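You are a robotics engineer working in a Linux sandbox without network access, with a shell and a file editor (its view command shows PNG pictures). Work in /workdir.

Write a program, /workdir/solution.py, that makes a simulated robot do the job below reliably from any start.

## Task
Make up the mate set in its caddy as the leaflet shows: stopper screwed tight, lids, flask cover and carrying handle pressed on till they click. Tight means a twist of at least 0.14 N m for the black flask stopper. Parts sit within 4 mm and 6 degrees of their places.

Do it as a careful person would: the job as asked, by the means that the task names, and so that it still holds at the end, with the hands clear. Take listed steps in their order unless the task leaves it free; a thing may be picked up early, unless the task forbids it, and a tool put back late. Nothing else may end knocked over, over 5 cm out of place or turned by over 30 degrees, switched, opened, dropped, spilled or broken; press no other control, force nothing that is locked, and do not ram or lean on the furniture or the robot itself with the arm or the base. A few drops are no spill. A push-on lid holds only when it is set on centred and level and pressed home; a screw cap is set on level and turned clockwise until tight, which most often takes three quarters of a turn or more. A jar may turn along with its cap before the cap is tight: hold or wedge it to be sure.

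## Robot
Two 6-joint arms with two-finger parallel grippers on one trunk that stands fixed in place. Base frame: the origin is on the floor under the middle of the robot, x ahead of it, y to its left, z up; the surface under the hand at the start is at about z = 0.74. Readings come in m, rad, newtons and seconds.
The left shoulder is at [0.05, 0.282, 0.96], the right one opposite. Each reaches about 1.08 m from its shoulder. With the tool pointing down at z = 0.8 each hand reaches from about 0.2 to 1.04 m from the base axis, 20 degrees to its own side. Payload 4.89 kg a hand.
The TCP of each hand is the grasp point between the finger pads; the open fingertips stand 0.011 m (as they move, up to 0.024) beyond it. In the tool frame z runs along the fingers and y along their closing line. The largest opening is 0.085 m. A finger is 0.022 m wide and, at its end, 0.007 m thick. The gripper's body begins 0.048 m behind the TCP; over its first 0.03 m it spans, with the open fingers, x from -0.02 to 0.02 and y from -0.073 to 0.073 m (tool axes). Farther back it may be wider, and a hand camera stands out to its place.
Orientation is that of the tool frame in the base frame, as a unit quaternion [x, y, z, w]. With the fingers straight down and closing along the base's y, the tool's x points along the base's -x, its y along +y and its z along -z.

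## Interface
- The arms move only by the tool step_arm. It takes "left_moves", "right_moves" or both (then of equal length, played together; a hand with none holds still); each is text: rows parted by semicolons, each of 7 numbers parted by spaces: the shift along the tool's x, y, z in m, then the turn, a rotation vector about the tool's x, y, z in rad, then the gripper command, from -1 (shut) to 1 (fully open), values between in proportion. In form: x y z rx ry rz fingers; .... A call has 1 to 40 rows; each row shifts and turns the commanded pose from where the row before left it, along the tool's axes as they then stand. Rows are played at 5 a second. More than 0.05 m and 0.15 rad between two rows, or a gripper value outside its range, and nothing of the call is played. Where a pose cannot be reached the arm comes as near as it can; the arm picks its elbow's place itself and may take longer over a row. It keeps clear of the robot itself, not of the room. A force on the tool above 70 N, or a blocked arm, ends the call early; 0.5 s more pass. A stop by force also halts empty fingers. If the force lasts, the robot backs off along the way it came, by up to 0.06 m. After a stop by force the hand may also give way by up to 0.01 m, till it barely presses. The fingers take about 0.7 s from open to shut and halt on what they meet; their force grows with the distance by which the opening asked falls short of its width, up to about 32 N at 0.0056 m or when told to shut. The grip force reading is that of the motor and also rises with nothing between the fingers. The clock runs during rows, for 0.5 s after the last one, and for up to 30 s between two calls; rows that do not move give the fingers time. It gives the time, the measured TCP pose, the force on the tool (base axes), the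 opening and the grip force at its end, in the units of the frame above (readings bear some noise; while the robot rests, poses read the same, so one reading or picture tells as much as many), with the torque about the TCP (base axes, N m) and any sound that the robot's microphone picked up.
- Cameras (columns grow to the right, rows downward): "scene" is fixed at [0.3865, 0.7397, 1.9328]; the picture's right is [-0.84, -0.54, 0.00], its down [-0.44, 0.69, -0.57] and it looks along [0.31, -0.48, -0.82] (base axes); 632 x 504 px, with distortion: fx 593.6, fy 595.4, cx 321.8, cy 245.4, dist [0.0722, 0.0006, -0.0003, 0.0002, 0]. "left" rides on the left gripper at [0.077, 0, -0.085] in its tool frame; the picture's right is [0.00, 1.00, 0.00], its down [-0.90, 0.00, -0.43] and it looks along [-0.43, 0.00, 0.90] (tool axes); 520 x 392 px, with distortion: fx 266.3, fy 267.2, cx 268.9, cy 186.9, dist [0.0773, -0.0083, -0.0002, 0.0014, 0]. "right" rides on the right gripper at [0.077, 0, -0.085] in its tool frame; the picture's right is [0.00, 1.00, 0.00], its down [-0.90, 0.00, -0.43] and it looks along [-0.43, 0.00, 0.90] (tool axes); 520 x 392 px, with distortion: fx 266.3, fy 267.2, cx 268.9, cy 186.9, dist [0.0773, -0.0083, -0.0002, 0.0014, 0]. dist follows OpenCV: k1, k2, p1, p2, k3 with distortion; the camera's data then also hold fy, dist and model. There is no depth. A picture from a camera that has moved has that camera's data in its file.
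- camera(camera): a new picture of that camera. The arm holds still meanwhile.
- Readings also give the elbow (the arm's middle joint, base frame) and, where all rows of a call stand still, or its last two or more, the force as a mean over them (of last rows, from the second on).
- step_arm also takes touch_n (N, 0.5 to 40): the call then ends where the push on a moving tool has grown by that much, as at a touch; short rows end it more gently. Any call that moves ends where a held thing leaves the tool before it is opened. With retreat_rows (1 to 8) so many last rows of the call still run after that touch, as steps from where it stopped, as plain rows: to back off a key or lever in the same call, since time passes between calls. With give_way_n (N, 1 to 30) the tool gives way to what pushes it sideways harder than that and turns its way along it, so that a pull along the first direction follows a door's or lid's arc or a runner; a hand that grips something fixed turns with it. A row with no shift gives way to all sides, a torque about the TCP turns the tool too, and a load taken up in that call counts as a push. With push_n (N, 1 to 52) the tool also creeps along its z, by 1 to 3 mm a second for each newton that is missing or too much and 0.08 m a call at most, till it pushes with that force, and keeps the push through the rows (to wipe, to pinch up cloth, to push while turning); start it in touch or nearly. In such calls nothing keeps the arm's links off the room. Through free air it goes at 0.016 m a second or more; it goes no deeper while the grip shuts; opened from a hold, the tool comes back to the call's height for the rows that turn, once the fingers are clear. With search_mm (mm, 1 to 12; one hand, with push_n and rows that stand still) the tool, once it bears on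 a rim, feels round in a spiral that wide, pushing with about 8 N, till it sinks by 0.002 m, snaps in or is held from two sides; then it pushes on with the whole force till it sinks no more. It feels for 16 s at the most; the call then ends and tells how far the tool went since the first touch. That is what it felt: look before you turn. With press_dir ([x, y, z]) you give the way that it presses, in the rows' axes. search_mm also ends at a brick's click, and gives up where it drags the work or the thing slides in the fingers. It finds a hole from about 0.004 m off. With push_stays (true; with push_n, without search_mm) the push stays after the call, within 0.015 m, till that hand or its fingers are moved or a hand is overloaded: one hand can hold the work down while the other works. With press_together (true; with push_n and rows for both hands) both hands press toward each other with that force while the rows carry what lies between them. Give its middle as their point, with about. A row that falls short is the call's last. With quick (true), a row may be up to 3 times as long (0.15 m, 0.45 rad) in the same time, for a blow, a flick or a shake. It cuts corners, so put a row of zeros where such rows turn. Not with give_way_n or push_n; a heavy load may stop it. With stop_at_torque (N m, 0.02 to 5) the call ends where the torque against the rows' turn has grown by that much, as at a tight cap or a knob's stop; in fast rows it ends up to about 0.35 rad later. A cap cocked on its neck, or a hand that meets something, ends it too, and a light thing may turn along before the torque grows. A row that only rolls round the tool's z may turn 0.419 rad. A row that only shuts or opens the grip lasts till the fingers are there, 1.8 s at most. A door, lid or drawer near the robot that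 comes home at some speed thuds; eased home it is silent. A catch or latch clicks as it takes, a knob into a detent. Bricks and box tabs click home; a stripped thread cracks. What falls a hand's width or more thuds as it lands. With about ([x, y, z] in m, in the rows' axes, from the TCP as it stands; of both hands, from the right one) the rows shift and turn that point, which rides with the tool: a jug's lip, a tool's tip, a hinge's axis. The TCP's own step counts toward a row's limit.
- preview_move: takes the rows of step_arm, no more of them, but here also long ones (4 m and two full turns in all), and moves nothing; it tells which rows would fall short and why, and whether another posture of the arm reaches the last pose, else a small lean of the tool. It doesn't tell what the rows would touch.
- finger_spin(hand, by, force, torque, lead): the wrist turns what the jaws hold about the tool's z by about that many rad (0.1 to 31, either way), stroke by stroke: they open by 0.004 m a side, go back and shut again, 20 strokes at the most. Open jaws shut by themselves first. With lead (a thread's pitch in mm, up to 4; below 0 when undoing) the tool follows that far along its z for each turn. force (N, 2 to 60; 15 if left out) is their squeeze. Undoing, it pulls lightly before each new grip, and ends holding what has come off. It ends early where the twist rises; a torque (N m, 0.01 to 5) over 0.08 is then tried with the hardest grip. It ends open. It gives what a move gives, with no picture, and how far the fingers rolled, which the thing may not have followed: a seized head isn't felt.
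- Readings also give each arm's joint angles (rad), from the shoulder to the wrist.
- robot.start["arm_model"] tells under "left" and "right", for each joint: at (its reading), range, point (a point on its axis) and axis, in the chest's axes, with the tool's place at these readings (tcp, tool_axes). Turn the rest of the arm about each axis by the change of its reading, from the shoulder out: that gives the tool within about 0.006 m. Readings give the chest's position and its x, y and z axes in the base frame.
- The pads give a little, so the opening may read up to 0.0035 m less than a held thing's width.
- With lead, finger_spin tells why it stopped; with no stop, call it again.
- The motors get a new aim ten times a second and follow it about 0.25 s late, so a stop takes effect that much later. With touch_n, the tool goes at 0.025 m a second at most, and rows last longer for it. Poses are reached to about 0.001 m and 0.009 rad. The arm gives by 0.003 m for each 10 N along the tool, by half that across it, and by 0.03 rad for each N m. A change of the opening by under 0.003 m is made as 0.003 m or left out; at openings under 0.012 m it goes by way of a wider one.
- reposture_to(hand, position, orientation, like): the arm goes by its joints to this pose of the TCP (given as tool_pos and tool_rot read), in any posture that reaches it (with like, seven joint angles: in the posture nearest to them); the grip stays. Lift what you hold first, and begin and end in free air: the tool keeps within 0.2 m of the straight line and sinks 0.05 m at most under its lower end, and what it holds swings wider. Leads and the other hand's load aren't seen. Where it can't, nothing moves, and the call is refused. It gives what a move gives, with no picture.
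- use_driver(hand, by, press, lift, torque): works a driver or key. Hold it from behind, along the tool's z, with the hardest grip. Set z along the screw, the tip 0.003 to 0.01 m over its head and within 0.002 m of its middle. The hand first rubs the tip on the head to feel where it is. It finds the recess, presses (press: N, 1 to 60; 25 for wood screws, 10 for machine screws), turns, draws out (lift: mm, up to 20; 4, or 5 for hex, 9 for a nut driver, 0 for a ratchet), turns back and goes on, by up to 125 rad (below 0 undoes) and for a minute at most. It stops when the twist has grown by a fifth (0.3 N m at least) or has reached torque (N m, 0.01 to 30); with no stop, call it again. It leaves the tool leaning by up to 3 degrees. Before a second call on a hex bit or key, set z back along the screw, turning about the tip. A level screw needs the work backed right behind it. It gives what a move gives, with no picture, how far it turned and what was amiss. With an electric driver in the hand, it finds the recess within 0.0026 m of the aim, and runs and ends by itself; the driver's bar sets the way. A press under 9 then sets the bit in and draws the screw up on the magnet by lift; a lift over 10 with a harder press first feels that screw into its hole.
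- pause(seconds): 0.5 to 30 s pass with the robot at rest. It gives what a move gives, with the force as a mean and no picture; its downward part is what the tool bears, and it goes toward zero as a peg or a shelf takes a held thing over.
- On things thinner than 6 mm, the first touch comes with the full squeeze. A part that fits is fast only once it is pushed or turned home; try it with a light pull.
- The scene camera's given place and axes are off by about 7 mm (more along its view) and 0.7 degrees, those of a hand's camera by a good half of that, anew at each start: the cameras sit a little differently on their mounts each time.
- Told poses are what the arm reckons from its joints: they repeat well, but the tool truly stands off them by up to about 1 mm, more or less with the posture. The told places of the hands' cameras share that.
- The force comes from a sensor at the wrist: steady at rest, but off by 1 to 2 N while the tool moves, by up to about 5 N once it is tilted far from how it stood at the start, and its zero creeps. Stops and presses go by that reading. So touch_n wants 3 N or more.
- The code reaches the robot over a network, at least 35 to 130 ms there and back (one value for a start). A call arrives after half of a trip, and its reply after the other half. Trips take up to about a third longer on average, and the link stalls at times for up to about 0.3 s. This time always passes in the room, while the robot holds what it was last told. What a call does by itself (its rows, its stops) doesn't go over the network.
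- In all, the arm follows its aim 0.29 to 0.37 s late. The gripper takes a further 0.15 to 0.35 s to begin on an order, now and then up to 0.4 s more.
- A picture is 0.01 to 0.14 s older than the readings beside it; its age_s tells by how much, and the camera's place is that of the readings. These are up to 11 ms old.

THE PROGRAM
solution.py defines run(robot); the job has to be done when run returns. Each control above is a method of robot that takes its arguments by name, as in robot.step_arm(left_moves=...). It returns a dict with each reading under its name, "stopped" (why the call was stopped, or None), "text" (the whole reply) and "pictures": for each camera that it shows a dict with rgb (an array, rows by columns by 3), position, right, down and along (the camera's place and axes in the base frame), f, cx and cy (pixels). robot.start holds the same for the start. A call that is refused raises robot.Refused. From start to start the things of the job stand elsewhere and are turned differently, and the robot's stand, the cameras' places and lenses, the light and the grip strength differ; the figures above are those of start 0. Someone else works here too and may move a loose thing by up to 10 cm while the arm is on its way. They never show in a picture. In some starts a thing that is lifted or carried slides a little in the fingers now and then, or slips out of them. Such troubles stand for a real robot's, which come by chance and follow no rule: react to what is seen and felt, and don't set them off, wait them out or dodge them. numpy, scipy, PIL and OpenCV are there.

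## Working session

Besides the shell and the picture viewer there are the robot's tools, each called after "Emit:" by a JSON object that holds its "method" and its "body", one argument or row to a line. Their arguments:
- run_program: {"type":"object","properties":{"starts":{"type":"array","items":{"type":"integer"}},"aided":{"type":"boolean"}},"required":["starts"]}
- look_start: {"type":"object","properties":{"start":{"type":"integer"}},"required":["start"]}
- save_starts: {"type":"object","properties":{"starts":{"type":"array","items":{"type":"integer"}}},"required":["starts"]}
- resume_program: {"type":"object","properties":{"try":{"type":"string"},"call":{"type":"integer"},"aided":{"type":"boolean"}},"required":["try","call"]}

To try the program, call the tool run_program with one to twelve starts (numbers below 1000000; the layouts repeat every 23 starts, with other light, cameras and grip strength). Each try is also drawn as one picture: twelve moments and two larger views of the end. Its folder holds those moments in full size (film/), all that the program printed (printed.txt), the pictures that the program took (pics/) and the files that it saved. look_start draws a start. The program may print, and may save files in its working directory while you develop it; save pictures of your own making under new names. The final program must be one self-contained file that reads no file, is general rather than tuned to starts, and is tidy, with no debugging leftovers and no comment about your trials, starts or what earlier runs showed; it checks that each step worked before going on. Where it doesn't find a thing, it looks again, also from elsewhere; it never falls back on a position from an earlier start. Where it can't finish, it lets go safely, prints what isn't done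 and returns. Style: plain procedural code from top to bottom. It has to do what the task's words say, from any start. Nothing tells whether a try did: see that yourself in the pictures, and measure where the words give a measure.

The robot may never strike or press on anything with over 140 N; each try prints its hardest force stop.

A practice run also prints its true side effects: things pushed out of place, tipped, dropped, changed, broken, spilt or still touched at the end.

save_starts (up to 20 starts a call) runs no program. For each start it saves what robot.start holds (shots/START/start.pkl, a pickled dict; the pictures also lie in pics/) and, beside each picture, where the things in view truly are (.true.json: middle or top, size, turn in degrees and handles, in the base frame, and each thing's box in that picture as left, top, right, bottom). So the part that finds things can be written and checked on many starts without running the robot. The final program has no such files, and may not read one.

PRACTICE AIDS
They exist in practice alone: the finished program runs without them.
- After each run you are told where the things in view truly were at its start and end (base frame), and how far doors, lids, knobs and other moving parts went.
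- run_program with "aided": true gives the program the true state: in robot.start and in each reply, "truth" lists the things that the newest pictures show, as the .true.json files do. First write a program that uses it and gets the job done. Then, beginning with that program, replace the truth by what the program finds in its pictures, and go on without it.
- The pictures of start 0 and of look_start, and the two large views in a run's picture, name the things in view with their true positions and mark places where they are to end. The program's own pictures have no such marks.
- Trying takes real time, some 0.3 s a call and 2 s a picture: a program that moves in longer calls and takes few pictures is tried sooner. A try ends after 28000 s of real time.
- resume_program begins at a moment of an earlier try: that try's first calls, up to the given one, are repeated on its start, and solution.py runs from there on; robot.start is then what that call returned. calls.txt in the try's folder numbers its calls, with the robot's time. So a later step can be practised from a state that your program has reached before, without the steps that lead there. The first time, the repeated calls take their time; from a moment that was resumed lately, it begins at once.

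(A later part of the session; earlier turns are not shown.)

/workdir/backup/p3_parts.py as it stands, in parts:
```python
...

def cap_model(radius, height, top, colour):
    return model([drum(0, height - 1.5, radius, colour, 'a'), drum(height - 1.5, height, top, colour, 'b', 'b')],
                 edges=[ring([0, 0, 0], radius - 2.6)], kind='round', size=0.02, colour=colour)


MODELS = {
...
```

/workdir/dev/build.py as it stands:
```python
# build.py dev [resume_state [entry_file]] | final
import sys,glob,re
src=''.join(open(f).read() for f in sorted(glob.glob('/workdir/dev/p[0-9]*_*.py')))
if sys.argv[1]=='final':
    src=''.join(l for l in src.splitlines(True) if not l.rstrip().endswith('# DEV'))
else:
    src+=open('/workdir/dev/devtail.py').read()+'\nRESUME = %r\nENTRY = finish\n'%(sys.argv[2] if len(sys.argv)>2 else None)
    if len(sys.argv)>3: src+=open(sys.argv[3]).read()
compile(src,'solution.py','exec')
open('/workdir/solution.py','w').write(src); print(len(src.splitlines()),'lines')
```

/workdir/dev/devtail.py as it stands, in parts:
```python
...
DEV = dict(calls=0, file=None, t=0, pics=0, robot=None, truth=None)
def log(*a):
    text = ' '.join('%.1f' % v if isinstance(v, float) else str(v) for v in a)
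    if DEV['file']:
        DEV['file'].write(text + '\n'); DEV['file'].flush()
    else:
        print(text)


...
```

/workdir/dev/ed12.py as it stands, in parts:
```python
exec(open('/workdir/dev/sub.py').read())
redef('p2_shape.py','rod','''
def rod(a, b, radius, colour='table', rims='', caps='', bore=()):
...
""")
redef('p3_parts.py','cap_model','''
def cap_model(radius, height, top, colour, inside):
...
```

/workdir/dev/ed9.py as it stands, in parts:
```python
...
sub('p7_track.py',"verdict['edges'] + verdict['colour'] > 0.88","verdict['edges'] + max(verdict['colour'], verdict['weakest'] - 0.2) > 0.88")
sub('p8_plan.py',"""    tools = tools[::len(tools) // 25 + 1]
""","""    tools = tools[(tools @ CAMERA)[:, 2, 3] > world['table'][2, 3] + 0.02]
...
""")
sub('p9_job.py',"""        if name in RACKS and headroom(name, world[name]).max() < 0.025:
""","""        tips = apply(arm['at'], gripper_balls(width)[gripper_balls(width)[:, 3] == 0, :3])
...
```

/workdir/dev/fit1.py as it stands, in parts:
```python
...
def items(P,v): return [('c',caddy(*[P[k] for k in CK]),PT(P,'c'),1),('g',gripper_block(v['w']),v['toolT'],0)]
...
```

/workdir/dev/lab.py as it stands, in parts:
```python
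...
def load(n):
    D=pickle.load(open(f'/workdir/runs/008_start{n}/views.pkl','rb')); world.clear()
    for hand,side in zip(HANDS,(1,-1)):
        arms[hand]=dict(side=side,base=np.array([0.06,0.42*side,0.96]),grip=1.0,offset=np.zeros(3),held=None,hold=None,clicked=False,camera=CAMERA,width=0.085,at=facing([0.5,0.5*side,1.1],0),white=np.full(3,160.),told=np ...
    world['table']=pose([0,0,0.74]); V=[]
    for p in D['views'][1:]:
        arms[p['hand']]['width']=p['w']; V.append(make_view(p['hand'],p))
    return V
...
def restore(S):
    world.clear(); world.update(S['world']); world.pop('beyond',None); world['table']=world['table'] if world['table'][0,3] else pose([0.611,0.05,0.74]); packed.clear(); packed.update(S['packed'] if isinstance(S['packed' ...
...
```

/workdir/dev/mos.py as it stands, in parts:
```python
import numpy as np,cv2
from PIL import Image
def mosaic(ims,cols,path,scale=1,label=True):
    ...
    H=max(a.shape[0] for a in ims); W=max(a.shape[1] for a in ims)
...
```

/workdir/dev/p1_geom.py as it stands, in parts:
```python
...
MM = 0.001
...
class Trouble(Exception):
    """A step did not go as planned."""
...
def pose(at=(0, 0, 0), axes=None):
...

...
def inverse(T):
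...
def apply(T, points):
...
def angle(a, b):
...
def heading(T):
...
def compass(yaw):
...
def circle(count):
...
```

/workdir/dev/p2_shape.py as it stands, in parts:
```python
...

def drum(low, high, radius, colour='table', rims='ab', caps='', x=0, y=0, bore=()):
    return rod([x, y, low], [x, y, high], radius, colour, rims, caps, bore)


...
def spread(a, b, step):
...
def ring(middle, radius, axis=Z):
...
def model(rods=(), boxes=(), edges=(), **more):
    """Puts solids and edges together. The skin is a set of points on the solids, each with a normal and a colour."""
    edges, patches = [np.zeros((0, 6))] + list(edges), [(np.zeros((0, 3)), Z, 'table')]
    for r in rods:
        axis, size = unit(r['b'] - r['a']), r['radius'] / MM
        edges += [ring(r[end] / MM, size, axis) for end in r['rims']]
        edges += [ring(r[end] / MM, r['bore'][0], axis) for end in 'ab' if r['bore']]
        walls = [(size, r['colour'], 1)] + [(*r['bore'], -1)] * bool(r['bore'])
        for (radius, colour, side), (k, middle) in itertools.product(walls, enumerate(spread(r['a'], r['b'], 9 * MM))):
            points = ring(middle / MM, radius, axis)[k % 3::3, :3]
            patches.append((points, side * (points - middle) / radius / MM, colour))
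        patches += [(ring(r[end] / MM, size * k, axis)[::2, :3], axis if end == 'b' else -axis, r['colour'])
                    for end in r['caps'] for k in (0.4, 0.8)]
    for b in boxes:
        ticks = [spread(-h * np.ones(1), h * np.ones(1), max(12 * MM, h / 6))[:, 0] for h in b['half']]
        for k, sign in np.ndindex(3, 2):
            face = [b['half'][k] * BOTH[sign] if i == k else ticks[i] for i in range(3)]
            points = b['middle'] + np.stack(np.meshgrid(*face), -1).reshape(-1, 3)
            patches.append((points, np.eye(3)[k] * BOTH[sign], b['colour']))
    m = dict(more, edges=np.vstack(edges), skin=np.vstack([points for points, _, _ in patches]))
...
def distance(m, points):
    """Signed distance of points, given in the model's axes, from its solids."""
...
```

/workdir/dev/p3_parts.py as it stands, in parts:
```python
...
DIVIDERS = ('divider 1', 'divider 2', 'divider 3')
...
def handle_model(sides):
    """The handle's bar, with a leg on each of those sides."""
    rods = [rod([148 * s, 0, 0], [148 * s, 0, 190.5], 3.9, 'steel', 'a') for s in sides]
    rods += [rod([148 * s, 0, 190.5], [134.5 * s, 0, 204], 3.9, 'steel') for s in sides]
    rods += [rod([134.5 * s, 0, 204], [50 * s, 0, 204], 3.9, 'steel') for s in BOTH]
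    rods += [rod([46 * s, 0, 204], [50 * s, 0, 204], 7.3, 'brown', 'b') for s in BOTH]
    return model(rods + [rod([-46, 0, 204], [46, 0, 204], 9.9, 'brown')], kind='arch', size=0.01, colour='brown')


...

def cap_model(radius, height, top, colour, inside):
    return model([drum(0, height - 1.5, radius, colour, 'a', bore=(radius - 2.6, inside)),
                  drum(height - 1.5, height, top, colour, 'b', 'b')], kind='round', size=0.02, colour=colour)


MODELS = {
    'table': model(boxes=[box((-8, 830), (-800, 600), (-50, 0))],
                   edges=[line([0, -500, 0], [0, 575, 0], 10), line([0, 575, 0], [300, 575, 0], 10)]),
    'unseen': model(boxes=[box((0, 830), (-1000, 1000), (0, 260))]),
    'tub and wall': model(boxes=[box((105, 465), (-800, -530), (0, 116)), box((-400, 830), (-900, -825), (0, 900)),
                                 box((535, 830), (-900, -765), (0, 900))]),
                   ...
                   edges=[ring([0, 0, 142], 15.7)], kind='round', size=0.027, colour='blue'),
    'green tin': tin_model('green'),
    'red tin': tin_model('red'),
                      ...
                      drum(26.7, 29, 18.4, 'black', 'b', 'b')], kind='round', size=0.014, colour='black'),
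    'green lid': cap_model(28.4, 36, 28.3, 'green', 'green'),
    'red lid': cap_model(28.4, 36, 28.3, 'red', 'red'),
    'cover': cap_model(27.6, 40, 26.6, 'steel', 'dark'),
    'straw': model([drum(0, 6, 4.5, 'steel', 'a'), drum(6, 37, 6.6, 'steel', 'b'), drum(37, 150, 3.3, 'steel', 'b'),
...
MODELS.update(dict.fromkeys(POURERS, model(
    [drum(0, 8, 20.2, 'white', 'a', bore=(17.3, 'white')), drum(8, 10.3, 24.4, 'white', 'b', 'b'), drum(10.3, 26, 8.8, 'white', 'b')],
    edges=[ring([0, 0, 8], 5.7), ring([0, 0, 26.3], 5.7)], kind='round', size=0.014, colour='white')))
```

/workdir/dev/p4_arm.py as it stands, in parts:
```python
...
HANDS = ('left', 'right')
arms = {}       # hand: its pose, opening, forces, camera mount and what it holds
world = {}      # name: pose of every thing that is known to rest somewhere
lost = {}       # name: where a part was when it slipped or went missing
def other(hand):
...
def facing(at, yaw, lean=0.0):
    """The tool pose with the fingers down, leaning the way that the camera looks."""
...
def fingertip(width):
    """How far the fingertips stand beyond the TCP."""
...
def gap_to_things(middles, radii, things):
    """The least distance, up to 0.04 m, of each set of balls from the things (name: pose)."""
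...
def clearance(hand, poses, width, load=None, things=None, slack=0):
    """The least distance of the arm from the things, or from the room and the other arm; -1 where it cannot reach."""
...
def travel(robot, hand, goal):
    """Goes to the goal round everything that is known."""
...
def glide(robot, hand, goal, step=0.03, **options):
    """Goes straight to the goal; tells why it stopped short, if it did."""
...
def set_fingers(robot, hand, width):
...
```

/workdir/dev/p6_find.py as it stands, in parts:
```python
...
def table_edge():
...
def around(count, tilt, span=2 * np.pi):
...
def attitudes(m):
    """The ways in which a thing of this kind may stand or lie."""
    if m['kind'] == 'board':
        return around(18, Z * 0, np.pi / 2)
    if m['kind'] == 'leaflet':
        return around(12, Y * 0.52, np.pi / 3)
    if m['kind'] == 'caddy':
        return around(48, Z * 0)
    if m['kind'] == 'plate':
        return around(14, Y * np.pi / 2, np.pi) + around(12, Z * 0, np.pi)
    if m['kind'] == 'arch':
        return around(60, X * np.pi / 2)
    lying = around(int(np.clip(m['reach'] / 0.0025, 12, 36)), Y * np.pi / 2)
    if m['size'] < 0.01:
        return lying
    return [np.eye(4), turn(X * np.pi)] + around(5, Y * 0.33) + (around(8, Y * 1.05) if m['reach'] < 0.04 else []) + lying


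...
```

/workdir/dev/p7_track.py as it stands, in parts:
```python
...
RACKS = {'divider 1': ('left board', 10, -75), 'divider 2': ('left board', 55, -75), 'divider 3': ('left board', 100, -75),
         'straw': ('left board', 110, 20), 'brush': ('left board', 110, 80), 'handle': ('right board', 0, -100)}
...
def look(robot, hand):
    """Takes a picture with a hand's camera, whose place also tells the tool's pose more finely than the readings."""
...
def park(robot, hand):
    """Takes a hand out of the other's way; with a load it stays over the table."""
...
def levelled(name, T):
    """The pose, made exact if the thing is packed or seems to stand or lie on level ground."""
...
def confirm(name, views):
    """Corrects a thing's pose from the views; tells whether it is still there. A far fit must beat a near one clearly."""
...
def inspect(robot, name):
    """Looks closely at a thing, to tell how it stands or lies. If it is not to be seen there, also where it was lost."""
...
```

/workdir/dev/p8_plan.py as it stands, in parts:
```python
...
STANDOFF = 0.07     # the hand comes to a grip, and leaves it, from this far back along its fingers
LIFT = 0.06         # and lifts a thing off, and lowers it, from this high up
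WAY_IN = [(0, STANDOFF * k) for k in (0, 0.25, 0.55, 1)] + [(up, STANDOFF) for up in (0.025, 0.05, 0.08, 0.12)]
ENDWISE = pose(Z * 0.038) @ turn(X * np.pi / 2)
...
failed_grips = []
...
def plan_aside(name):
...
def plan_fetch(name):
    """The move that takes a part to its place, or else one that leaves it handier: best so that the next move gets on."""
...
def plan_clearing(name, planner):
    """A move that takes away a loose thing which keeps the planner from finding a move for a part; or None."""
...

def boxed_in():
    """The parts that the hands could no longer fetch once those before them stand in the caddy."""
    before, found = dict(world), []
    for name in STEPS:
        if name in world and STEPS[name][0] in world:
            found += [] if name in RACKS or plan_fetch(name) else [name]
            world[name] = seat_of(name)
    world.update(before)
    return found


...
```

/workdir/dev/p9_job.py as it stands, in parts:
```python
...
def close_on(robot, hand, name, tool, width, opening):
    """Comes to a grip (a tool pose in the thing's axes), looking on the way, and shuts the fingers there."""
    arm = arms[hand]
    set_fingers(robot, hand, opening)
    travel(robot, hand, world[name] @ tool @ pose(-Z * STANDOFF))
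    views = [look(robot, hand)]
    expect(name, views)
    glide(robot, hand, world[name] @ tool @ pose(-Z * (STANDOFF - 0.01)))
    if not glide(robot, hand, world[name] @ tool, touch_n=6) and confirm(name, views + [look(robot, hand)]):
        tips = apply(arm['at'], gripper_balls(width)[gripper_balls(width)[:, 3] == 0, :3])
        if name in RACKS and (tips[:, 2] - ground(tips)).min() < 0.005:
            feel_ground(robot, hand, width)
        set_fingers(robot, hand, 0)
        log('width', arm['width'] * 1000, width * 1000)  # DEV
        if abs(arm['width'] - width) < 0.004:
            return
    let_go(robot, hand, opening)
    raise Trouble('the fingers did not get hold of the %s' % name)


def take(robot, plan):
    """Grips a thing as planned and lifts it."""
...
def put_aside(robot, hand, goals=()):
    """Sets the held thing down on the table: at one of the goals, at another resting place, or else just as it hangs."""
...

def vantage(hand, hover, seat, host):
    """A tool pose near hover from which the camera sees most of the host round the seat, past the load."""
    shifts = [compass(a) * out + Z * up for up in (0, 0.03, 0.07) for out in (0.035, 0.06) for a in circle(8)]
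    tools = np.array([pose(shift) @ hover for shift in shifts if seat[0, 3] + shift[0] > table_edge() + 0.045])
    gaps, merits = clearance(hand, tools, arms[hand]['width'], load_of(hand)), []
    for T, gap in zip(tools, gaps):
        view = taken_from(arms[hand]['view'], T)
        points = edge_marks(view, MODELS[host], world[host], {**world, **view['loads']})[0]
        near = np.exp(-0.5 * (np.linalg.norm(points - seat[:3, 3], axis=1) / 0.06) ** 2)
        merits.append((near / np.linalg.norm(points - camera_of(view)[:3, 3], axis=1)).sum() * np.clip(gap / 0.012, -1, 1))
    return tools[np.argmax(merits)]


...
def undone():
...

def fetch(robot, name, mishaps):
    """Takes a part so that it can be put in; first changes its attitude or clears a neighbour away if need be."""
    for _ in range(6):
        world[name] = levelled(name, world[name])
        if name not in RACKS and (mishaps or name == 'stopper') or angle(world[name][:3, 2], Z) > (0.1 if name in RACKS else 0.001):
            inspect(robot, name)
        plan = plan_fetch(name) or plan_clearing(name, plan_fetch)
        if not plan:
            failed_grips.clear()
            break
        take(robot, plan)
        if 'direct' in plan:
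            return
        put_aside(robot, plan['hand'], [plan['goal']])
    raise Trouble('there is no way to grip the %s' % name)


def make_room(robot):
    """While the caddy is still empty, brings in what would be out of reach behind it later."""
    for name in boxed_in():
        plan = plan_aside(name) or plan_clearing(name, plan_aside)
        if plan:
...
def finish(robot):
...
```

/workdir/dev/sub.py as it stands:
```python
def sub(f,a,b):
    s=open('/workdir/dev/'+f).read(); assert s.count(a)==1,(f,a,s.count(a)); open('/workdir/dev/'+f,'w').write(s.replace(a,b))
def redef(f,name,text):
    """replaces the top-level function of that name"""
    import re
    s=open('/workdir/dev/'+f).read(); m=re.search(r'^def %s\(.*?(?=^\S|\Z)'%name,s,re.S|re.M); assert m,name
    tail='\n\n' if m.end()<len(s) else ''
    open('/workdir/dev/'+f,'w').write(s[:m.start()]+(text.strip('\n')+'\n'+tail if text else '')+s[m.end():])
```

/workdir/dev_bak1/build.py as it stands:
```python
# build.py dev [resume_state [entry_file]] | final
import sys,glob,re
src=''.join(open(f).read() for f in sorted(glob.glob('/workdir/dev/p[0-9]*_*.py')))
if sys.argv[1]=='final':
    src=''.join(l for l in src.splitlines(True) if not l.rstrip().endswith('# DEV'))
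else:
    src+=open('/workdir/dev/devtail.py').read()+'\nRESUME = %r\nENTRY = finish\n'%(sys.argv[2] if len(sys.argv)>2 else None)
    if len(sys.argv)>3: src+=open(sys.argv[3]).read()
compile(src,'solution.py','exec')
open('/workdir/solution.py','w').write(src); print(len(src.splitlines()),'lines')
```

```bash
cd /workdir/dev; cat > ed13.py <<'E'
exec(open('/workdir/dev/sub.py').read())
redef('p2_shape.py','rod','''
def rod(a, b, radius, colour='table', rims='', caps='', bore=0):
    """A cylinder from a to b. Of its ends ('a', 'b'), rims names those that show an edge and caps the closed ones."""
    return dict(a=np.array(a) * MM, b=np.array(b) * MM, radius=radius * MM, colour=colour, rims=rims, caps=caps, bore=bore * MM)
''')
sub('p2_shape.py',"y=0, bore=())","y=0, bore=0)")
sub('p2_shape.py',"""        edges += [ring(r[end] / MM, r['bore'][0], axis) for end in 'ab' if r['bore']]
        walls = [(size, r['colour'], 1)] + [(*r['bore'], -1)] * bool(r['bore'])
        for (radius, colour, side), (k, middle) in itertools.product(walls, enumerate(spread(r['a'], r['b'], 9 * MM))):
            points = ring(middle / MM, radius, axis)[k % 3::3, :3]
            patches.append((points, side * (points - middle) / radius / MM, colour))
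""","""        edges += [ring(r[end] / MM, r['bore'] / MM, axis) for end in 'ab' if r['bore']]
        for k, middle in enumerate(spread(r['a'], r['b'], 9 * MM)):
            points = ring(middle / MM, size, axis)[k % 3::3, :3]
            patches.append((points, (points - middle) / r['radius'], r['colour']))
""")
redef('p3_parts.py','cap_model','''
def cap_model(radius, height, top, colour):
    return model([drum(0, height - 1.5, radius, colour, 'a', bore=radius - 2.6), drum(height - 1.5, height, top, colour, 'b', 'b')],
                 kind='round', size=0.02, colour=colour)
''')
sub('p3_parts.py',"'green', 'green')","'green')")
sub('p3_parts.py',"'red', 'red')","'red')")
sub('p3_parts.py',"'steel', 'dark')","'steel')")
sub('p3_parts.py',"bore=(17.3, 'white')","bore=17.3")
E
export OMP_NUM_THREADS=1 OPENBLAS_NUM_THREADS=1
python ed13.py
(python x74.py 213 253 254 255 256 257 23 81 94 234 235 > /tmp/a.txt) &  python x74.py 13 27 47 65 83 109 127 128 146 179 192 193 217 218 237 238 260 261 > /tmp/b.txt; wait; cat /tmp/a.txt /tmp/b.txt
```

```text
213 pourer 1   1.4 mm T135/135 | T135 ev43 e77 w75 c72 | T46 ev9 e44 w42 c58 | T21 ev6 e44 w37 c47 4s
253 pourer 2   2.3 mm T177/180 | T177 ev49 e79 w75 c64 | T17 ev19 e52 w49 c78 | T56 ev18 e53 w48 c72 1s
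254 pourer 2   1.6 mm T177/180 | T177 ev51 e81 w78 c46 | T142 ev17 e50 w45 c71 | T34 ev15 e52 w50 c61 4s
255 pourer 2   9.8 mm T18/180 | T18 ev21 e57 w53 c69 | T57 ev16 e51 w45 c68 | T96 ev8 e43 w39 c67 3s
256 pourer 2   1.8 mm T177/180 | T177 ev51 e80 w78 c55 | T5 ev24 e61 w58 c69 | T57 ev14 e49 w43 c76 2s
257 pourer 2 nothing
23 green lid   0.9 mm T179/180 | T179 ev27 e55 w52 c80 | T2 ev11 e42 w39 c67 4s
81 green lid   1.7 mm T179/180 | T179 ev29 e58 w55 c64 | T5 ev21 e58 w52 c68 4s
94 red lid   2.5 mm T180/180 | T180 ev33 e61 w58 c65 | T4 ev29 e60 w58 c83 1s
234 green lid   3.0 mm T3/0 | T3 ev24 e57 w50 c78 | T176 ev9 e41 w37 c76 2s
235 green lid   3.6 mm T3/0 | T3 ev25 e57 w51 c78 | T175 ev9 e42 w38 c71 2s
13 cover   0.7 mm T14/13 | T14 ev25 e56 w54 c79 | T168 ev7 e41 w37 c58 4s
27 cover   1.6 mm T19/22 | T19 ev24 e56 w54 c78 | T158 ev8 e41 w41 c61 4s
47 cover   0.8 mm T19/20 | T19 ev28 e65 w64 c78 1s
65 cover   2.3 mm T17/17 | T17 ev33 e66 w65 c80 | T169 ev6 e41 w40 c57 1s
83 cover   1.5 mm T1/0 | T1 ev28 e66 w59 c68 1s
109 cover   0.8 mm T22/22 | T22 ev26 e61 w59 c77 1s
127 cover   2.2 mm T13/16 | T13 ev20 e52 w48 c74 | T165 ev13 e46 w40 c60 4s
128 cover nothing
146 cover   2.2 mm T1/0 | T1 ev20 e55 w52 c68 4s
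179 cover   1.4 mm T1/0 | T1 ev27 e64 w61 c67 1s
192 cover   1.1 mm T179/180 | T179 ev26 e57 w54 c64 | T4 ev21 e55 w52 c70 3s
193 cover   1.5 mm T91/90 | T91 ev23 e61 w59 c71 1s
217 cover   1.7 mm T2/180 | T2 ev26 e63 w59 c62 | T180 ev21 e52 w51 c65 1s
218 cover   1.7 mm T180/180 | T180 ev33 e63 w60 c47 | T2 ev23 e61 w57 c64 1s
237 cover   1.1 mm T14/14 | T14 ev31 e65 w60 c79 | T169 ev9 e43 w38 c61 1s
238 cover   1.3 mm T1/0 | T1 ev30 e68 w63 c71 | T177 ev8 e42 w40 c53 1s
260 cover   0.7 mm T180/180 | T180 ev29 e60 w56 c57 | T2 ev27 e64 w60 c68 1s
261 cover   0.3 mm T180/180 | T180 ev33 e64 w62 c47 | T2 ev23 e63 w55 c66 1s
```

```bash
cd /workdir/dev; cat > ed14.py <<'E'
exec(open('/workdir/dev/sub.py').read())
redef('p6_find.py','convincing','''
def convincing(verdict):
    """Whether edges and colour both fit; where the edges fit very well, the colour may be dulled by shade."""
    colour = verdict['colour'] + 0.5 * max(verdict['weakest'] - 0.5, 0)
    return verdict['count'] > 12 and verdict['edges'] > 0.4 and verdict['weakest'] > 0.23 and colour > 0.45
''')
E
python ed14.py; export OMP_NUM_THREADS=1 OPENBLAS_NUM_THREADS=1; python x74.py 255 257; cd ../runs; for d in 025_* 026_*; do grep -n "^GIVEUP" $d/log.txt | while IFS=: read n l; do echo "$d $l :: $(head -$n $d/log.txt | grep -E "^     rest" | tail -1 | cut -c1-100)"; done; done; ls 02[56]_*/giveup*
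```

```text
255 pourer 2   1.8 mm T177/180 | T177 ev50 e79 w76 c40 | T18 ev21 e57 w53 c69 | T57 ev16 e51 w45 c68 2s
257 pourer 2 nothing
025_start23 GIVEUP brush the fingers did not get hold of the brush ::      rest brush [875.5 347.3 757.2] est-true [ 0.5 -0.7 -0.8] T90/91
025_start30 GIVEUP mate the mate is not to be seen ::      rest green tin [1016.4  -22.7  767.6] est-true [-0.6 -0.7 -1.4] T90/90
025_start30 GIVEUP flask there is no way to grip the flask ::      rest flask [1048.5   56.5  767.6] est-true [ 1.5 -0.5  0.6] T90/90
025_start54 GIVEUP straw the fingers did not get hold of the straw ::      rest straw [1031.6  245.4  754.9] est-true [6.6 1.4 3.9] T101/96
025_start70 GIVEUP red lid there is no free way for the right hand ::      rest red lid [ 777.1 -388.8  780.2] est-true [0.1 0.2 0.2] T90/90
025_start70 GIVEUP green lid there is no free way for the right hand ::      rest red lid [ 777.1 -388.8  780.2] est-true [0.1 0.2 0.2] T90/90
025_start70 GIVEUP cover there is no free way for the right hand ::      rest red lid [ 777.1 -388.8  780.2] est-true [0.1 0.2 0.2] T90/90
025_start70 GIVEUP straw there is no free way for the right hand ::      rest red lid [ 777.1 -388.8  780.2] est-true [0.1 0.2 0.2] T90/90
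025_start70 GIVEUP brush there is no free way for the right hand ::      rest red lid [ 777.1 -388.8  780.2] est-true [0.1 0.2 0.2] T90/90
025_start70 GIVEUP handle there is no free way for the right hand ::      rest red lid [ 777.1 -388.8  780.2] est-true [0.1 0.2 0.2] T90/90
025_start75 GIVEUP stopper the fingers did not get hold of the stopper ::      rest stopper [834.9 355.9 769.9] est-true [ 0.9 -1.1 -1.1] T90/90
025_start75 GIVEUP cover the cover is not where it should be ::      rest cover [1108.6 -199.7  773.6] est-true [ 31.6 596.3 744.6] T44/90
026_start13 GIVEUP green lid the green lid is not to be seen ::      rest green lid [656.2 -97.9 767.7] est-true [0.2 0.1 0.7] T19/21
026_start13 GIVEUP straw the straw does not go in ::      rest straw [904.7 293.6 750.3] est-true [ 2.7 17.6 -0.7] T95/96
026_start49 GIVEUP cover there is no way to grip the cover ::      rest cover [1087.9 -214.5  770.1] est-true [ 645.9 -556.5  750.1] T29/0
026_start49 GIVEUP handle the handle is not to be seen ::      rest cover [1087.9 -214.5  770.1] est-true [ 645.9 -556.5  750.1] T29/0
026_start71 GIVEUP divider 1 the right hand did not arrive: None ::      rest caddy [768.3 121.3 768. ] est-true [ 0.3  0.3 -0. ] T0/0
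026_start71 GIVEUP straw the fingers did not get hold of the straw ::      rest straw [993.3 424.4 751. ] est-true [-31.7   1.4  -0. ] T96/96
026_start79 GIVEUP divider 3 there is no way to grip the divider 3 ::      rest divider 3 [ 713.9 -133.9  784. ] est-true [ -7.1 -27.9 -20. ] T90/91
026_start79 GIVEUP mate the mate is not to be seen ::      rest mate [701.2 133.2 791.9] est-true [-0.8  0.2  0.9] T0/0
026_start79 GIVEUP stopper the stopper is not to be seen ::      rest stopper [640.6 284.8 759.9] est-true [-0.4 -0.2 -0.1] T90/90
026_start79 GIVEUP pourer 1 there is no way to grip the pourer 1 ::      rest pourer 1 [1015.8 -329.   755.5] est-true [ 0.8  0.  -0.5] T132/135
026_start79 GIVEUP green lid there is no way to grip the green lid ::      rest green lid [ 714.  -126.1  778.1] est-true [ 1.  -0.1  1.1] T89/90
026_start80 GIVEUP straw the fingers did not get hold of the straw ::      rest straw [805.6 415.  754.6] est-true [-0.4 -0.  -2.4] T91/91
026_start80 GIVEUP brush there is no way to grip the brush ::      rest brush [1055.4  270.7  746.5] est-true [-3.6 -0.3 -0.5] T91/91
026_start80 GIVEUP handle the handle is not to be seen ::      rest brush [1055.4  270.7  746.5] est-true [-3.6 -0.3 -0.5] T91/91
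026_start84 GIVEUP pourer 2 the pourer 2 is not to be seen ::      rest pourer 2 [803.8 -29.9 753.1] est-true [-0.2  1.1  0.1] T180/180
026_start84 GIVEUP green lid the green lid is not to be seen ::      rest green lid [ 744.  -230.6  764.5] est-true [-1.   1.4 -0.5] T12/15
025_start23/giveup_1278.pkl
025_start30/giveup_400.pkl
025_start30/giveup_549.pkl
025_start54/giveup_1070.pkl
025_start70/giveup_581.pkl
025_start70/giveup_593.pkl
025_start70/giveup_605.pkl
025_start70/giveup_617.pkl
025_start70/giveup_629.pkl
025_start70/giveup_641.pkl
025_start75/giveup_597.pkl
025_start75/giveup_912.pkl
026_start13/giveup_1041.pkl
026_start13/giveup_1338.pkl
026_start49/giveup_1209.pkl
026_start49/giveup_930.pkl
026_start71/giveup_1205.pkl
026_start71/giveup_211.pkl
026_start79/giveup_1096.pkl
026_start79/giveup_1372.pkl
026_start79/giveup_354.pkl
026_start79/giveup_743.pkl
026_start79/giveup_935.pkl
026_start80/giveup_1360.pkl
026_start80/giveup_1515.pkl
026_start80/giveup_1662.pkl
026_start84/giveup_1104.pkl
026_start84/giveup_925.pkl
```

```bash
cd /workdir/runs; awk '/==== divider 3/{f=1} f' 026_start79/log.txt | awk '/GIVEUP/{exit} 1' | grep -vE "pic |mount|^  (left|right) board|^  (leaflet|handle|straw|brush|flask|mate|green|red|stopper|pourer|cover|caddy|packed|near (green|red|left|right|straw|brush|flask|mate|handle|stopper|pourer|cover))" | cut -c1-170 | head -90
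```

```text
==== divider 3 call 209 t 587
plan divider 3 left pitch 0 lean 0/0 roll 8/-77 open 85/85 room 8.2/5.2 to [ 719.1 -104.   748.7]
  near divider 3 [ 0.1 -0.2 -0.1] [ 0.  -0.  -0.8] n64 e85 w80 c91
#214 t598 step l {'touch_n': 6} F [ 0.4 -0.1  0.1] M [-1.  7.  2.] w85.3 
  near divider 3 [ 0.1 -0.1 -0.2] [ 0.  -0.   0.2] n133 e82 w73 c95
width 68.7 68.6
grip off [-0.  -0.1  0.2 -1.6  1.2  5.6]
  load0 divider 3 [-0.2  0.1  0.3] [-0.  -0.2 -0. ] n76 e77 w70 c87
     held est-true [-0.2  0.4  1. ] T0/0
DROP divider 3 row 4
#219 t604 step l {} F [ 0.9 -0.3  0.3] M [ 3. 15.  0.] w80.9 
TROUBLE the divider 3 slipped out of the fingers
  near caddy [ 1.  -0.4 -0.5] [ 0.  0. -0.] n1310 e73 w71 c84
  divider 1 [758.7  27.  780.5] y-107 T0 n220 e58 w45 c86 est-true [ 0.7  1.  -0.5] T0/180
  divider 2 [739.6 -39.3 780.5] y-106 T0 n205 e67 w55 c78 est-true [ 0.6 -0.3 -0.5] T0/0
  divider 3 [903.2  77.9 773. ] y-4 T0 n295 e33 w27 c87 est-true [-1.8  1.9 -1. ] T0/90
==== divider 3 call 247 t 677
plan divider 3 left pitch 5 lean 5/5 roll 9/-78 open 85/85 room 8.2/4.5 to [ 720.1 -104.3  747.5]
  near divider 3 [ 3.  -0.3  0. ] [ 0.   0.  -1.2] n79 e66 w39 c93
#253 t699 step l {'touch_n': 6} F [ 0.6 -0.6  0.8] M [ 6. 10.  1.] w84.7 
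  near divider 3 [-0.  -0.2  0. ] [ 0.   0.  -0.1] n171 e56 w36 c96
width 66.1 68.6
grip off [ 0.6  0.3  0.5  4.  -2.2 -2.7]
  load5 divider 3 [-1.1 -0.   2.1] [-0.   3.4  0.1] n71 e72 w68 c90
     held est-true [ 3.2 -0.1 -2.6] T3/91
  load1 divider 3 [ 4.6  0.1 -4. ] [ 0.1 -8.8  0.1] n200 e51 w35 c82
     held est-true [0.7 2.6 0.7] T9/91
  near caddy [ 0.2 -0.3  0.4] [-0.  0. -0.] n1052 e68 w62 c82
     host caddy est-true [ 0.7 -0.5  0.4] T0/0
#269 t736 step l {'touch_n': 5} F [ 1.2 -0.9  0.5] M [ 4. 15.  6.] w66.1 stop 9: touch
touch (0, 0) 26.7 [-0.2  0.1 26.7  4.  -1.7  0.6]
#270 t738 step l {'push_n': 14} F [-1.3  1.1 10.3] M [10.  6. -2.] w66.1 
pressed 14 23.3
  near caddy [-1.1  1.2  0.4] [-0.  0.  0.] n253 e78 w76 c83
  far divider 3 [ 0.1 -8.2  0. ] [-0.   0.  -1.1] n65 e32 w20 c91
TROUBLE the divider 3 does not sit in its place
  near caddy [ 0.8  0.2 -0.2] [-0. -0.  0.] n1552 e70 w70 c87
  near divider 3 [0.4 1.2 0.1] [-1.2  0.7  1.7] n179 e29 w24 c92
  divider 1 [758.6  28.1 780.8] y-107 T0 n203 e50 w46 c93 est-true [-0.4  1.1 -0.2] T0/180
  divider 2 [739.5 -38.1 780.8] y-106 T0 n218 e70 w66 c82 est-true [-0.5  0.9 -0.2] T0/0
divider 3 MISSING [([0.759, 0.027, 0.781], 180), ([0.74, -0.039, 0.781], 0), ([0.721, -0.106, 0.804], 91)]
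==== divider 3 call 302 t 804
hunt [(26, np.float64(0.54)), (20, np.float64(0.45)), (26, np.float64(0.51)), (25, np.float64(0.51)), (30, np.float64(0.57)), (18, np.float64(0.51)), (30, np.float64(0.57
  inspect divider 3 [0. 0. 0.] [0. 0. 0.] n216 e57 w57 c84
     rest divider 3 [ 713.9 -133.7  783.6] est-true [ -7.1 -27.7 -20.4] T90/91
  inspect divider 3 [0. 0. 0.] [0. 0. 0.] n224 e58 w48 c85
     rest divider 3 [ 714.1 -134.2  783.7] est-true [ -6.9 -28.2 -20.3] T91/91
TROUBLE there is no way to grip the divider 3
  near caddy [ 0.  -0.  -0.2] [-0. -0. -0.] n1492 e70 w69 c88
  near divider 3 [-0.4  0.7 -0.1] [-0.3 -0.3  0.5] n273 e54 w54 c91
  divider 1 [758.6  28.  780.9] y-107 T0 n203 e50 w49 c93 est-true [-0.4  1.  -0.1] T0/180
  divider 2 [739.5 -38.2 780.8] y-106 T0 n199 e69 w62 c82 est-true [-0.5  0.8 -0.2] T0/0
  divider 3 [ 713.7 -133.4  783.6] y90 T90 n273 e54 w54 c91 est-true [ -7.3 -27.4 -20.4] T90/91
==== divider 3 call 347 t 967
  inspect divider 3 [0. 0. 0.] [0. 0. 0.] n230 e57 w51 c79
     rest divider 3 [ 713.9 -133.9  784. ] est-true [ -7.1 -27.9 -20. ] T90/91
TROUBLE there is no way to grip the divider 3
```

```bash
cd /workdir/runs; cat 02[2-6]_*/log.txt | grep "^width" | awk '{k=$3; d=$2-$3; n[k]++; s[k]+=d; if(!(k in lo)||d<lo[k])lo[k]=d; if(!(k in hi)||d>hi[k])hi[k]=d} END{for(k in n) print k,n[k],s[k]/n[k],lo[k],hi[k]}' | sort -n; cat 02[2-6]_*/log.txt | grep -E "^width .* (68.6|66.0)$" | awk '{printf "%s/%s ", $2, $3}' | tr ' ' '\n' | sort | uniq -c | tr '\n' ' '
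```

```text
6.0 3 0.0333333 -0.1 0.1
6.6 61 0.368852 -6.6 7
7.8 3 0.2 0.2 0.2
9.0 46 -0.291304 -9 0.4
11.6 50 0.13 -3.5 0.6
17.6 117 0.187179 -17.6 1.3
19.8 47 -0.0744681 -0.3 0.3
40.0 56 -0.385714 -0.9 0.2
48.8 2 0.25 0 0.5
55.2 270 0.797407 -0.5 2.1
56.4 50 0.658 -0.6 1.4
56.8 105 0.457143 -0.9 1.5
66.0 3 -0.0333333 -0.1 0
68.6 153 -0.324837 -68.6 0.3
      1 0.0/68.6       1 65.9/66.0       2 66.0/66.0       1 66.0/68.6       1 66.1/68.6      24 68.6/68.6      30 68.7/68.6      78 68.8/68.6      18 68.9/68.6 
```

```bash
cd /workdir/runs; grep -B22 -A3 "^width 66.0 68.6" 02[2-6]_*/log.txt | grep -E "inspect|rest|plan|width|divider|TROUBLE" | cut -c1-190
```

```text
025_start54/log.txt-  divider 1 [762.   24.3 781.3] y-107 T0 n203 e60 w59 c92 est-true [0.  0.3 0.3] T0/0
025_start54/log.txt-  divider 2 [837.2  36.8 773. ] y-17 T0 n231 e58 w51 c95 est-true [-0.8 -1.2 -1. ] T0/90
025_start54/log.txt-  divider 3 [915.4 183.1 783.4] y-3 T0 n253 e76 w73 c93 est-true [ 0.4 -0.9 -0.6] T0/0
025_start54/log.txt-==== divider 2 call 133 t 333
025_start54/log.txt-plan divider 2 left pitch 0 lean 0/0 roll -0/-82 open 85/85 room 8.2/6.0 to [741.7 -40.7 748.4]
025_start54/log.txt-  near divider 2 [ 1.2 -1.7  0. ] [-0.   0.   1.4] n78 e66 w30 c92
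025_start54/log.txt-  near divider 2 [-0.   0.1  0. ] [0.  0.  0.1] n167 e53 w28 c94
025_start54/log.txt:width 66.0 68.6
025_start54/log.txt-  load5 divider 2 [-2.4 -0.1  3. ] [0.  3.4 0. ] n71 e80 w79 c90
```

```bash
cd /workdir/dev; cat > ed15.py <<'E'
exec(open('/workdir/dev/sub.py').read())
sub('p6_find.py',"return around(14, Y * np.pi / 2, np.pi) + around(12, Z * 0, np.pi)",
 "return around(14, Y * np.pi / 2, np.pi) + around(12, Z * 0, np.pi) + around(12, X * np.pi / 2, np.pi)")
sub('p9_job.py',"if abs(arm['width'] - width) < 0.004:\n            return\n    let_go","if abs(arm['width'] - width) < (0.0015 if name in DIVIDERS else 0.004):\n            return\n    let_go")
sub('p8_plan.py',"def boxed_in():",'''def raking_stroke(name, way):
    """A hand and the pose from which its shut fingertips, going that way, shove a thing along; the lowest there is, or None."""
    m, T = MODELS[name], world[name]
    hull, others = apply(T, m['hull']), {known: U for known, U in world.items() if known != name}
    gaps = gap_to_things(hull + Z * 0.003 + way * np.linspace(0, RAKE + 0.015, 7)[:, None, None], np.zeros(len(hull)), others)
    if gaps[0] < -0.0045 or gaps.min() < min(gaps[0], 0.002) - 0.001 or hull[:, 0].min() + way[0] * 0.12 < table_edge():
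        return None
    path = np.array([pose(way * k) for k in np.arange(-m['reach'] - 0.03, m['reach'], 0.002)])
    for share, lean, yaw, hand in itertools.product((0.3, 0.5, 0.7, 0.85), (0, 0.35, 0.7), circle(12), HANDS):
        height = hull[:, 2].min() + share * min(np.ptp(hull[:, 2]), 0.055) + 0.011 * np.sin(lean)
        tools = path @ facing([*apply(T, m['centre'])[:2], height], yaw, lean) @ pose(-Z * fingertip(0))
        own = clearance(hand, tools, 0, None, {name: T})
        met = np.flatnonzero((own < 0.0015) & (own > -1))
        if len(met) and own[met].min() < -0.002:
            start = tools[max(met[0] - 1, 0)]
            way_in = np.array([start @ pose(-Z * back) for back in np.linspace(0, STANDOFF, 6)])
            stroke = np.array([pose(way * k) @ start for k in np.linspace(0, RAKE, 6)])
            if min(clearance(hand, way_in, 0, None, world).min(), clearance(hand, stroke, 0, None, others).min()) > 0.0005:
                return hand, start


def plan_raking(name):
    """The way in which a thing is best shoved so that it can be gripped, with the hand and its starting pose; or None."""
    T, best = world[name], (-1, None)
    for way in map(compass, circle(12)):
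        stroke = raking_stroke(name, way)
        if stroke:
            world[name] = pose(way * RAKE) @ T
            plan = plan_aside(name)
            world[name] = T
            merit = (plan['merit'] if plan else -0.1) - 0.002 * way[0]
            best = max(best, (merit, (way, *stroke)), key=lambda choice: choice[0])
    return best[1]


def boxed_in():''')
sub('p8_plan.py',"WAY_IN = ","RAKE = 0.05         # what cannot be gripped is shoved this far\nWAY_IN = ")
sub('p9_job.py',"def vantage(",'''def rake(robot, name):
    """Shoves a thing with the shut fingertips to where it has more room; tells whether there was a way to do that."""
    way, hand, start = plan_raking(name) or (None, None, None)
    log('rake', name, way, hand, start if start is None else start[:3, 2:].T * 1000)  # DEV
    if not hand:
        return False
    arm, before = arms[hand], apply(world[name], MODELS[name]['centre'])
    park(robot, other(hand))
    set_fingers(robot, hand, 0)
    travel(robot, hand, start @ pose(-Z * STANDOFF))
    confirm(name, [look(robot, hand)])
    shift = apply(world[name], MODELS[name]['centre']) - before
    glide(robot, hand, pose(way * (way @ shift)) @ start, touch_n=4)
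    glide(robot, hand, pose(way * RAKE) @ arm['at'], 0.002, touch_n=15)
    glide(robot, hand, pose(-way * 0.003) @ arm['at'] @ pose(-Z * STANDOFF), 0.01)
    world[name], lost[name] = pose(way * RAKE) @ world[name], before + way * RAKE
    failed_grips.clear()
    return True


def vantage(''')
redef('p9_job.py','fetch','''
def fetch(robot, name, mishaps):
    """Takes a part so that it can be put in; if need be, first clears a neighbour away, shoves it or changes its attitude."""
    for _ in range(7):
        world[name] = levelled(name, world[name])
        tilted = angle(world[name][:3, 2], Z) > (0.1 if name in RACKS else 0.001)
        if tilted or name in lost or name not in RACKS and (mishaps or name == 'stopper'):
            inspect(robot, name)
        plan = plan_fetch(name) or plan_clearing(name, plan_fetch)
        awkward = name in lost and sum(known == name for known, _ in failed_grips) > 2
        if (awkward or not plan) and rake(robot, name):
            continue
        if not plan:
            failed_grips.clear()
            break
        take(robot, plan)
        if 'direct' in plan:
            return
        put_aside(robot, plan['hand'], [plan['goal']])
    raise Trouble('there is no way to grip the %s' % name)
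''')
E
python ed15.py; cat > x76.py <<'E'
# x76.py run:giveupfile:name
exec(open('/workdir/dev/lab.py').read())
for a in sys.argv[1:]:
    run,f,name=a.split(':'); S=pickle.load(open(f'/workdir/runs/{run}/giveup_{f}.pkl','rb')); restore(S); t0=time.time()
    if name not in world: print(a,'not in world'); continue
    print(a,apply(world[name],MODELS[name]['centre'])*1000,'axis',world[name][:3,2]*100,'leaflet',world['leaflet'][:3,3]*1000,'plan',bool(plan_fetch(name)))
    print('  ',[(int(np.degrees(a)),None if s is None else (s[0],int(np.degrees(angle(s[1][:3,2],-Z))),int((s[1][2,3]-0.74)*1000))) for a in circle(12) for s in [raking_stroke(name,compass(a))] if s],'%.0fs'%(time.time()-t0))
    r=plan_raking(name); print('   best',r and (r[0],r[1],r[2][:3,2:].T*1000),'%.0fs'%(time.time()-t0),flush=True)
E
export OMP_NUM_THREADS=1 OPENBLAS_NUM_THREADS=1
python x76.py 025_start30:549:flask "026_start79:1096:pourer 1" 025_start23:1278:brush > /tmp/a.txt & python x76.py 026_start80:1515:brush 025_start75:597:stopper 026_start80:1360:straw 025_start54:1070:straw > /tmp/b.txt; wait; cat /tmp/a.txt /tmp/b.txt
```

```text
025_start30:549:flask [1048.5   56.5  767.6] axis [-44.3 -89.6  -0. ] leaflet [1102.6  174.6  740.5] plan False
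   [] 7s
   best None 9s
026_start79:1096:pourer 1 [1015.8 -329.   755.5] axis [ -8.8 -73.4 -67.4] leaflet [1090.8  -34.6  740.5] plan False
   [(0, ('right', 40, 36)), (29, ('right', 40, 36)), (59, ('right', 40, 36)), (90, ('right', 40, 36)), (270, ('right', 40, 36)), (300, ('right', 40, 36)), (330, ('right', 40, 36))] 4s
   best (array([0.5, 0.9, 0. ]), 'right', array([[ 322.1, -557.9, -764.8],
       [ 987.7, -350.7,  777. ]])) 18s
025_start23:1278:brush [875.6 347.3 757.2] axis [-50.1 -86.6  -0.1] leaflet [1094.9   18.6  740.5] plan True
   [(90, ('left', 0, 38)), (119, ('left', 0, 38)), (150, ('left', 0, 38))] 4s
   best (array([-0.9,  0.5,  0. ]), 'left', array([[    0. ,     0. , -1000. ],
       [  891.7,   338. ,   778.7]])) 20s
026_start80:1515:brush [1055.4  270.7  746.5] axis [-15.9 -98.7  -1. ] leaflet [1077.3  144.3  740.7] plan False
   [(90, ('left', 40, 29)), (119, ('left', 40, 32)), (150, ('left', 40, 32)), (180, ('left', 40, 32)), (270, ('left', 20, 30))] 9s
   best (array([-1.,  0.,  0.]), 'left', array([[ 644.2,    0. , -764.8],
       [1058.4,  270.7,  772.5]])) 30s
025_start75:597:stopper [835.9 356.2 769.9] axis [-100.    -0.8   -0.2] leaflet [1098.3  -28.3  740.5] plan True
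   [(0, ('left', 0, 46)), (29, ('left', 0, 46)), (59, ('left', 0, 46)), (90, ('left', 0, 46)), (119, ('left', 0, 46)), (150, ('left', 0, 46)), (180, ('left', 0, 46)), (210, ('left', 0, 46)), (239, ('left', 0, 46)), (270, ('left', 0, 46)), (300, ('left', 0, 46)), (330, ('left', 0, 46))] 3s
   best (array([-0.5,  0.9,  0. ]), 'left', array([[    0. ,     0. , -1000. ],
       [  851.7,   329. ,   786.1]])) 25s
026_start80:1360:straw [805.2 415.3 754.7] axis [100.   -0.5  -0.9] leaflet [1077.3  144.3  740.7] plan True
   [(0, ('left', 0, 36)), (59, ('left', 0, 36)), (90, ('left', 0, 36)), (119, ('left', 0, 36)), (150, ('left', 0, 36)), (210, ('left', 0, 36)), (300, ('left', 0, 36))] 2s
   best (array([-0.9, -0.5,  0. ]), 'left', array([[    0. ,     0. , -1000. ],
       [  828.7,   428.8,   776.7]])) 35s
025_start54:1070:straw [1031.6  245.7  754.7] axis [ 98.    6.7 -19. ] leaflet [1085.7   35.6  740.5] plan True
   [(29, ('left', 20, 34)), (59, ('left', 20, 34)), (90, ('left', 20, 34)), (180, ('left', 20, 49)), (210, ('left', 40, 33))] 7s
   best (array([-0.9, -0.5,  0. ]), 'left', array([[ 557.9,  322.1, -764.8],
       [1050.2,  256.4,  773.7]])) 25s
```

```bash
cd /workdir/dev; cat > x77.py <<'E'
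exec(open('/workdir/dev/lab.py').read())
S=pickle.load(open('/workdir/runs/025_start30/giveup_549.pkl','rb')); restore(S); name='flask'
m,T=MODELS[name],world[name]; hull=apply(T,m['hull']); others={k:U for k,U in world.items() if k!=name}
print({k:round(distance(MODELS[k],apply(inverse(U),hull)).min()*1000) for k,U in others.items() if distance(MODELS[k],apply(inverse(U),hull)).min()<0.08})
print(np.degrees(heading(world['leaflet'])))
for way in map(compass,circle(12)[4:9]):
    print(way,gap_to_things(hull + Z * 0.003 + way * np.linspace(0, RAKE + 0.015, 7)[:, None, None], np.zeros(len(hull)), others)*1000)
    path = np.array([pose(way * k) for k in np.arange(-m['reach'] - 0.03, m['reach'], 0.002)])
    res=[]
    for share, lean, yaw, hand in itertools.product((0.3, 0.5, 0.7, 0.85), (0, 0.35, 0.7), circle(12), HANDS):
        height = hull[:, 2].min() + share * min(np.ptp(hull[:, 2]), 0.055) + 0.011 * np.sin(lean)
        tools = path @ facing([*apply(T, m['centre'])[:2], height], yaw, lean) @ pose(-Z * fingertip(0))
        own = clearance(hand, tools, 0, None, {name: T})
        met = np.flatnonzero((own < 0.0015) & (own > -1))
        if len(met) and own[met].min() < -0.002:
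            start = tools[max(met[0] - 1, 0)]
            way_in = np.array([start @ pose(-Z * back) for back in np.linspace(0, STANDOFF, 6)])
            stroke = np.array([pose(way * k) @ start for k in np.linspace(0, RAKE, 6)])
            res.append((round(clearance(hand, way_in, 0, None, world).min()*1000,1), round(clearance(hand, stroke, 0, None, others).min()*1000,1),share,lean,round(np.degrees(yaw)),hand))
    print(sorted(res,reverse=True)[:4])
E
python x77.py
```

```text
{'table': 0, 'leaflet': 2}
-5.471743885265693
[-0.5  0.9  0. ] [3. 3. 3. 3. 3. 3. 3.]
[(np.float64(-1000.0), np.float64(-1000.0), 0.85, 0.7, 330, 'left'), (np.float64(-1000.0), np.float64(-1000.0), 0.85, 0.7, 0, 'left'), (np.float64(-1000.0), np.float64(-1000.0), 0.7, 0.7, 330, 'left'), (np.float64(-1000.0), np.float64(-1000.0), 0.7, 0.7, 300, 'left')]
[-0.9  0.5  0. ] [3. 3. 3. 3. 3. 3. 3.]
[(np.float64(-1000.0), np.float64(-1000.0), 0.85, 0.7, 330, 'left'), (np.float64(-1000.0), np.float64(-1000.0), 0.85, 0.7, 0, 'left'), (np.float64(-1000.0), np.float64(-1000.0), 0.7, 0.7, 330, 'left'), (np.float64(-1000.0), np.float64(-1000.0), 0.7, 0.7, 300, 'left')]
[-1.  0.  0.] [3. 3. 3. 3. 3. 3. 3.]
[(np.float64(-1000.0), np.float64(-1000.0), 0.85, 0.7, 330, 'left'), (np.float64(-1000.0), np.float64(-1000.0), 0.85, 0.7, 0, 'left'), (np.float64(-1000.0), np.float64(-1000.0), 0.7, 0.7, 330, 'left'), (np.float64(-1000.0), np.float64(-1000.0), 0.7, 0.7, 300, 'left')]
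[-0.9 -0.5  0. ] [3. 3. 3. 3. 3. 3. 3.]
[(np.float64(-1000.0), np.float64(-1000.0), 0.85, 0.7, 330, 'left'), (np.float64(-1000.0), np.float64(-1000.0), 0.85, 0.7, 300, 'left'), (np.float64(-1000.0), np.float64(-1000.0), 0.85, 0.7, 30, 'right'), (np.float64(-1000.0), np.float64(-1000.0), 0.85, 0.7, 0, 'left')]
[-0.5 -0.9  0. ] [3. 3. 3. 3. 3. 3. 3.]
[(np.float64(-1000.0), np.float64(-1000.0), 0.85, 0.7, 330, 'left'), (np.float64(-1000.0), np.float64(-1000.0), 0.85, 0.7, 300, 'left'), (np.float64(-1000.0), np.float64(-1000.0), 0.85, 0.7, 30, 'right'), (np.float64(-1000.0), np.float64(-1000.0), 0.85, 0.7, 0, 'right')]
```

```bash
cd /workdir/dev; python - <<'E'
exec(open('/workdir/dev/sub.py').read())
sub('p8_plan.py',"itertools.product((0.3, 0.5, 0.7, 0.85), (0, 0.35, 0.7), circle(12), HANDS)","itertools.product((0.3, 0.5, 0.7, 0.82, 0.9), (0, 0.35, 0.7, 0.87, 1.05), circle(12), HANDS)")
E
export OMP_NUM_THREADS=1 OPENBLAS_NUM_THREADS=1
python x76.py 025_start30:549:flask  > /tmp/a.txt & python x76.py 026_start80:1515:brush > /tmp/b.txt; wait; cat /tmp/a.txt /tmp/b.txt; cat st.py; ls /workdir/runs/025_start30 /workdir/runs/026_start80 | tr '\n' ' '
```

```text
025_start30:549:flask [1048.5   56.5  767.6] axis [-44.3 -89.6  -0. ] leaflet [1102.6  174.6  740.5] plan False
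   [(90, ('left', 49, 69)), (119, ('left', 49, 69)), (150, ('left', 49, 73)), (180, ('left', 49, 73)), (210, ('left', 49, 73)), (239, ('left', 49, 40))] 8s
   best (array([-1.,  0.,  0.]), 'left', array([[ 661.9, -382.2, -644.8],
       [1062.6,   65.7,  813.5]])) 27s
026_start80:1515:brush [1055.4  270.7  746.5] axis [-15.9 -98.7  -1. ] leaflet [1077.3  144.3  740.7] plan False
   [(90, ('left', 40, 29)), (119, ('left', 40, 32)), (150, ('left', 40, 32)), (180, ('left', 40, 32)), (270, ('left', 20, 30))] 10s
   best (array([-1.,  0.,  0.]), 'left', array([[ 644.2,    0. , -764.8],
       [1058.4,  270.7,  772.5]])) 25s
# st.py run call : writes /tmp/state.pkl = state at the last picture up to that call (grips from the tape)
exec(open('/workdir/dev/lab.py').read())
tp=tape(sys.argv[1]); n=int(sys.argv[2]); S=[e[4] for k,e in tp.items() if k<=n and e[4]][-1]; S['calls']=n
for k,e in tp.items():
    for h in HANDS:
        if k<=n and h+'_moves' in e[2]: S['arms'][h]['grip']=float(e[2][h+'_moves'].split()[-1])
pickle.dump(S,open('/workdir/dev/state.pkl','wb'))
/workdir/runs/025_start30: calls.txt film film.png giveup_400.pkl giveup_549.pkl log.txt pics printed.txt solution.py state_109.pkl state_129.pkl state_167.pkl state_215.pkl state_250.pkl state_28.pkl state_280.pkl state_301.pkl state_340.pkl state_370.pkl state_400.pkl state_428.pkl state_45.pkl state_467.pkl state_504.pkl state_541.pkl state_576.pkl state_596.pkl state_635.pkl state_669.pkl state_697.pkl state_728.pkl state_748.pkl state_768.pkl state_83.pkl tape.pkl  /workdir/runs/026_start80: calls.txt film film.png giveup_1360.pkl giveup_1515.pkl giveup_1662.pkl log.txt pics printed.txt solution.py state_1024.pkl state_1060.pkl state_1105.pkl state_1147.pkl state_1185.pkl state_1266.pkl state_1340.pkl state_1387.pkl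 state_142.pkl state_1426.pkl state_1463.pkl state_1500.pkl state_1542.pkl state_1581.pkl state_1618.pkl state_1655.pkl state_206.pkl state_226.pkl state_264.pkl state_28.pkl state_310.pkl state_327.pkl state_379.pkl state_419.pkl state_45.pkl state_451.pkl state_498.pkl state_532.pkl state_578.pkl state_618.pkl state_653.pkl state_721.pkl state_778.pkl state_799.pkl state_842.pkl state_85.pkl state_881.pkl state_937.pkl state_983.pkl tape.pkl 
```

```bash
cd /workdir/dev; cat > e_one.py <<'E'

def ENTRY(robot):
    global dev_checkpoint
    first, old = undone()[0], dev_checkpoint
    def dev_checkpoint(name):
        if first in done: raise KeyboardInterrupt
        old(name)
    try: finish(robot)
    except KeyboardInterrupt: print('did', first)
E
python build.py dev /workdir/runs/025_start30/state_541.pkl e_one.py
```

```text
2360 lines
```

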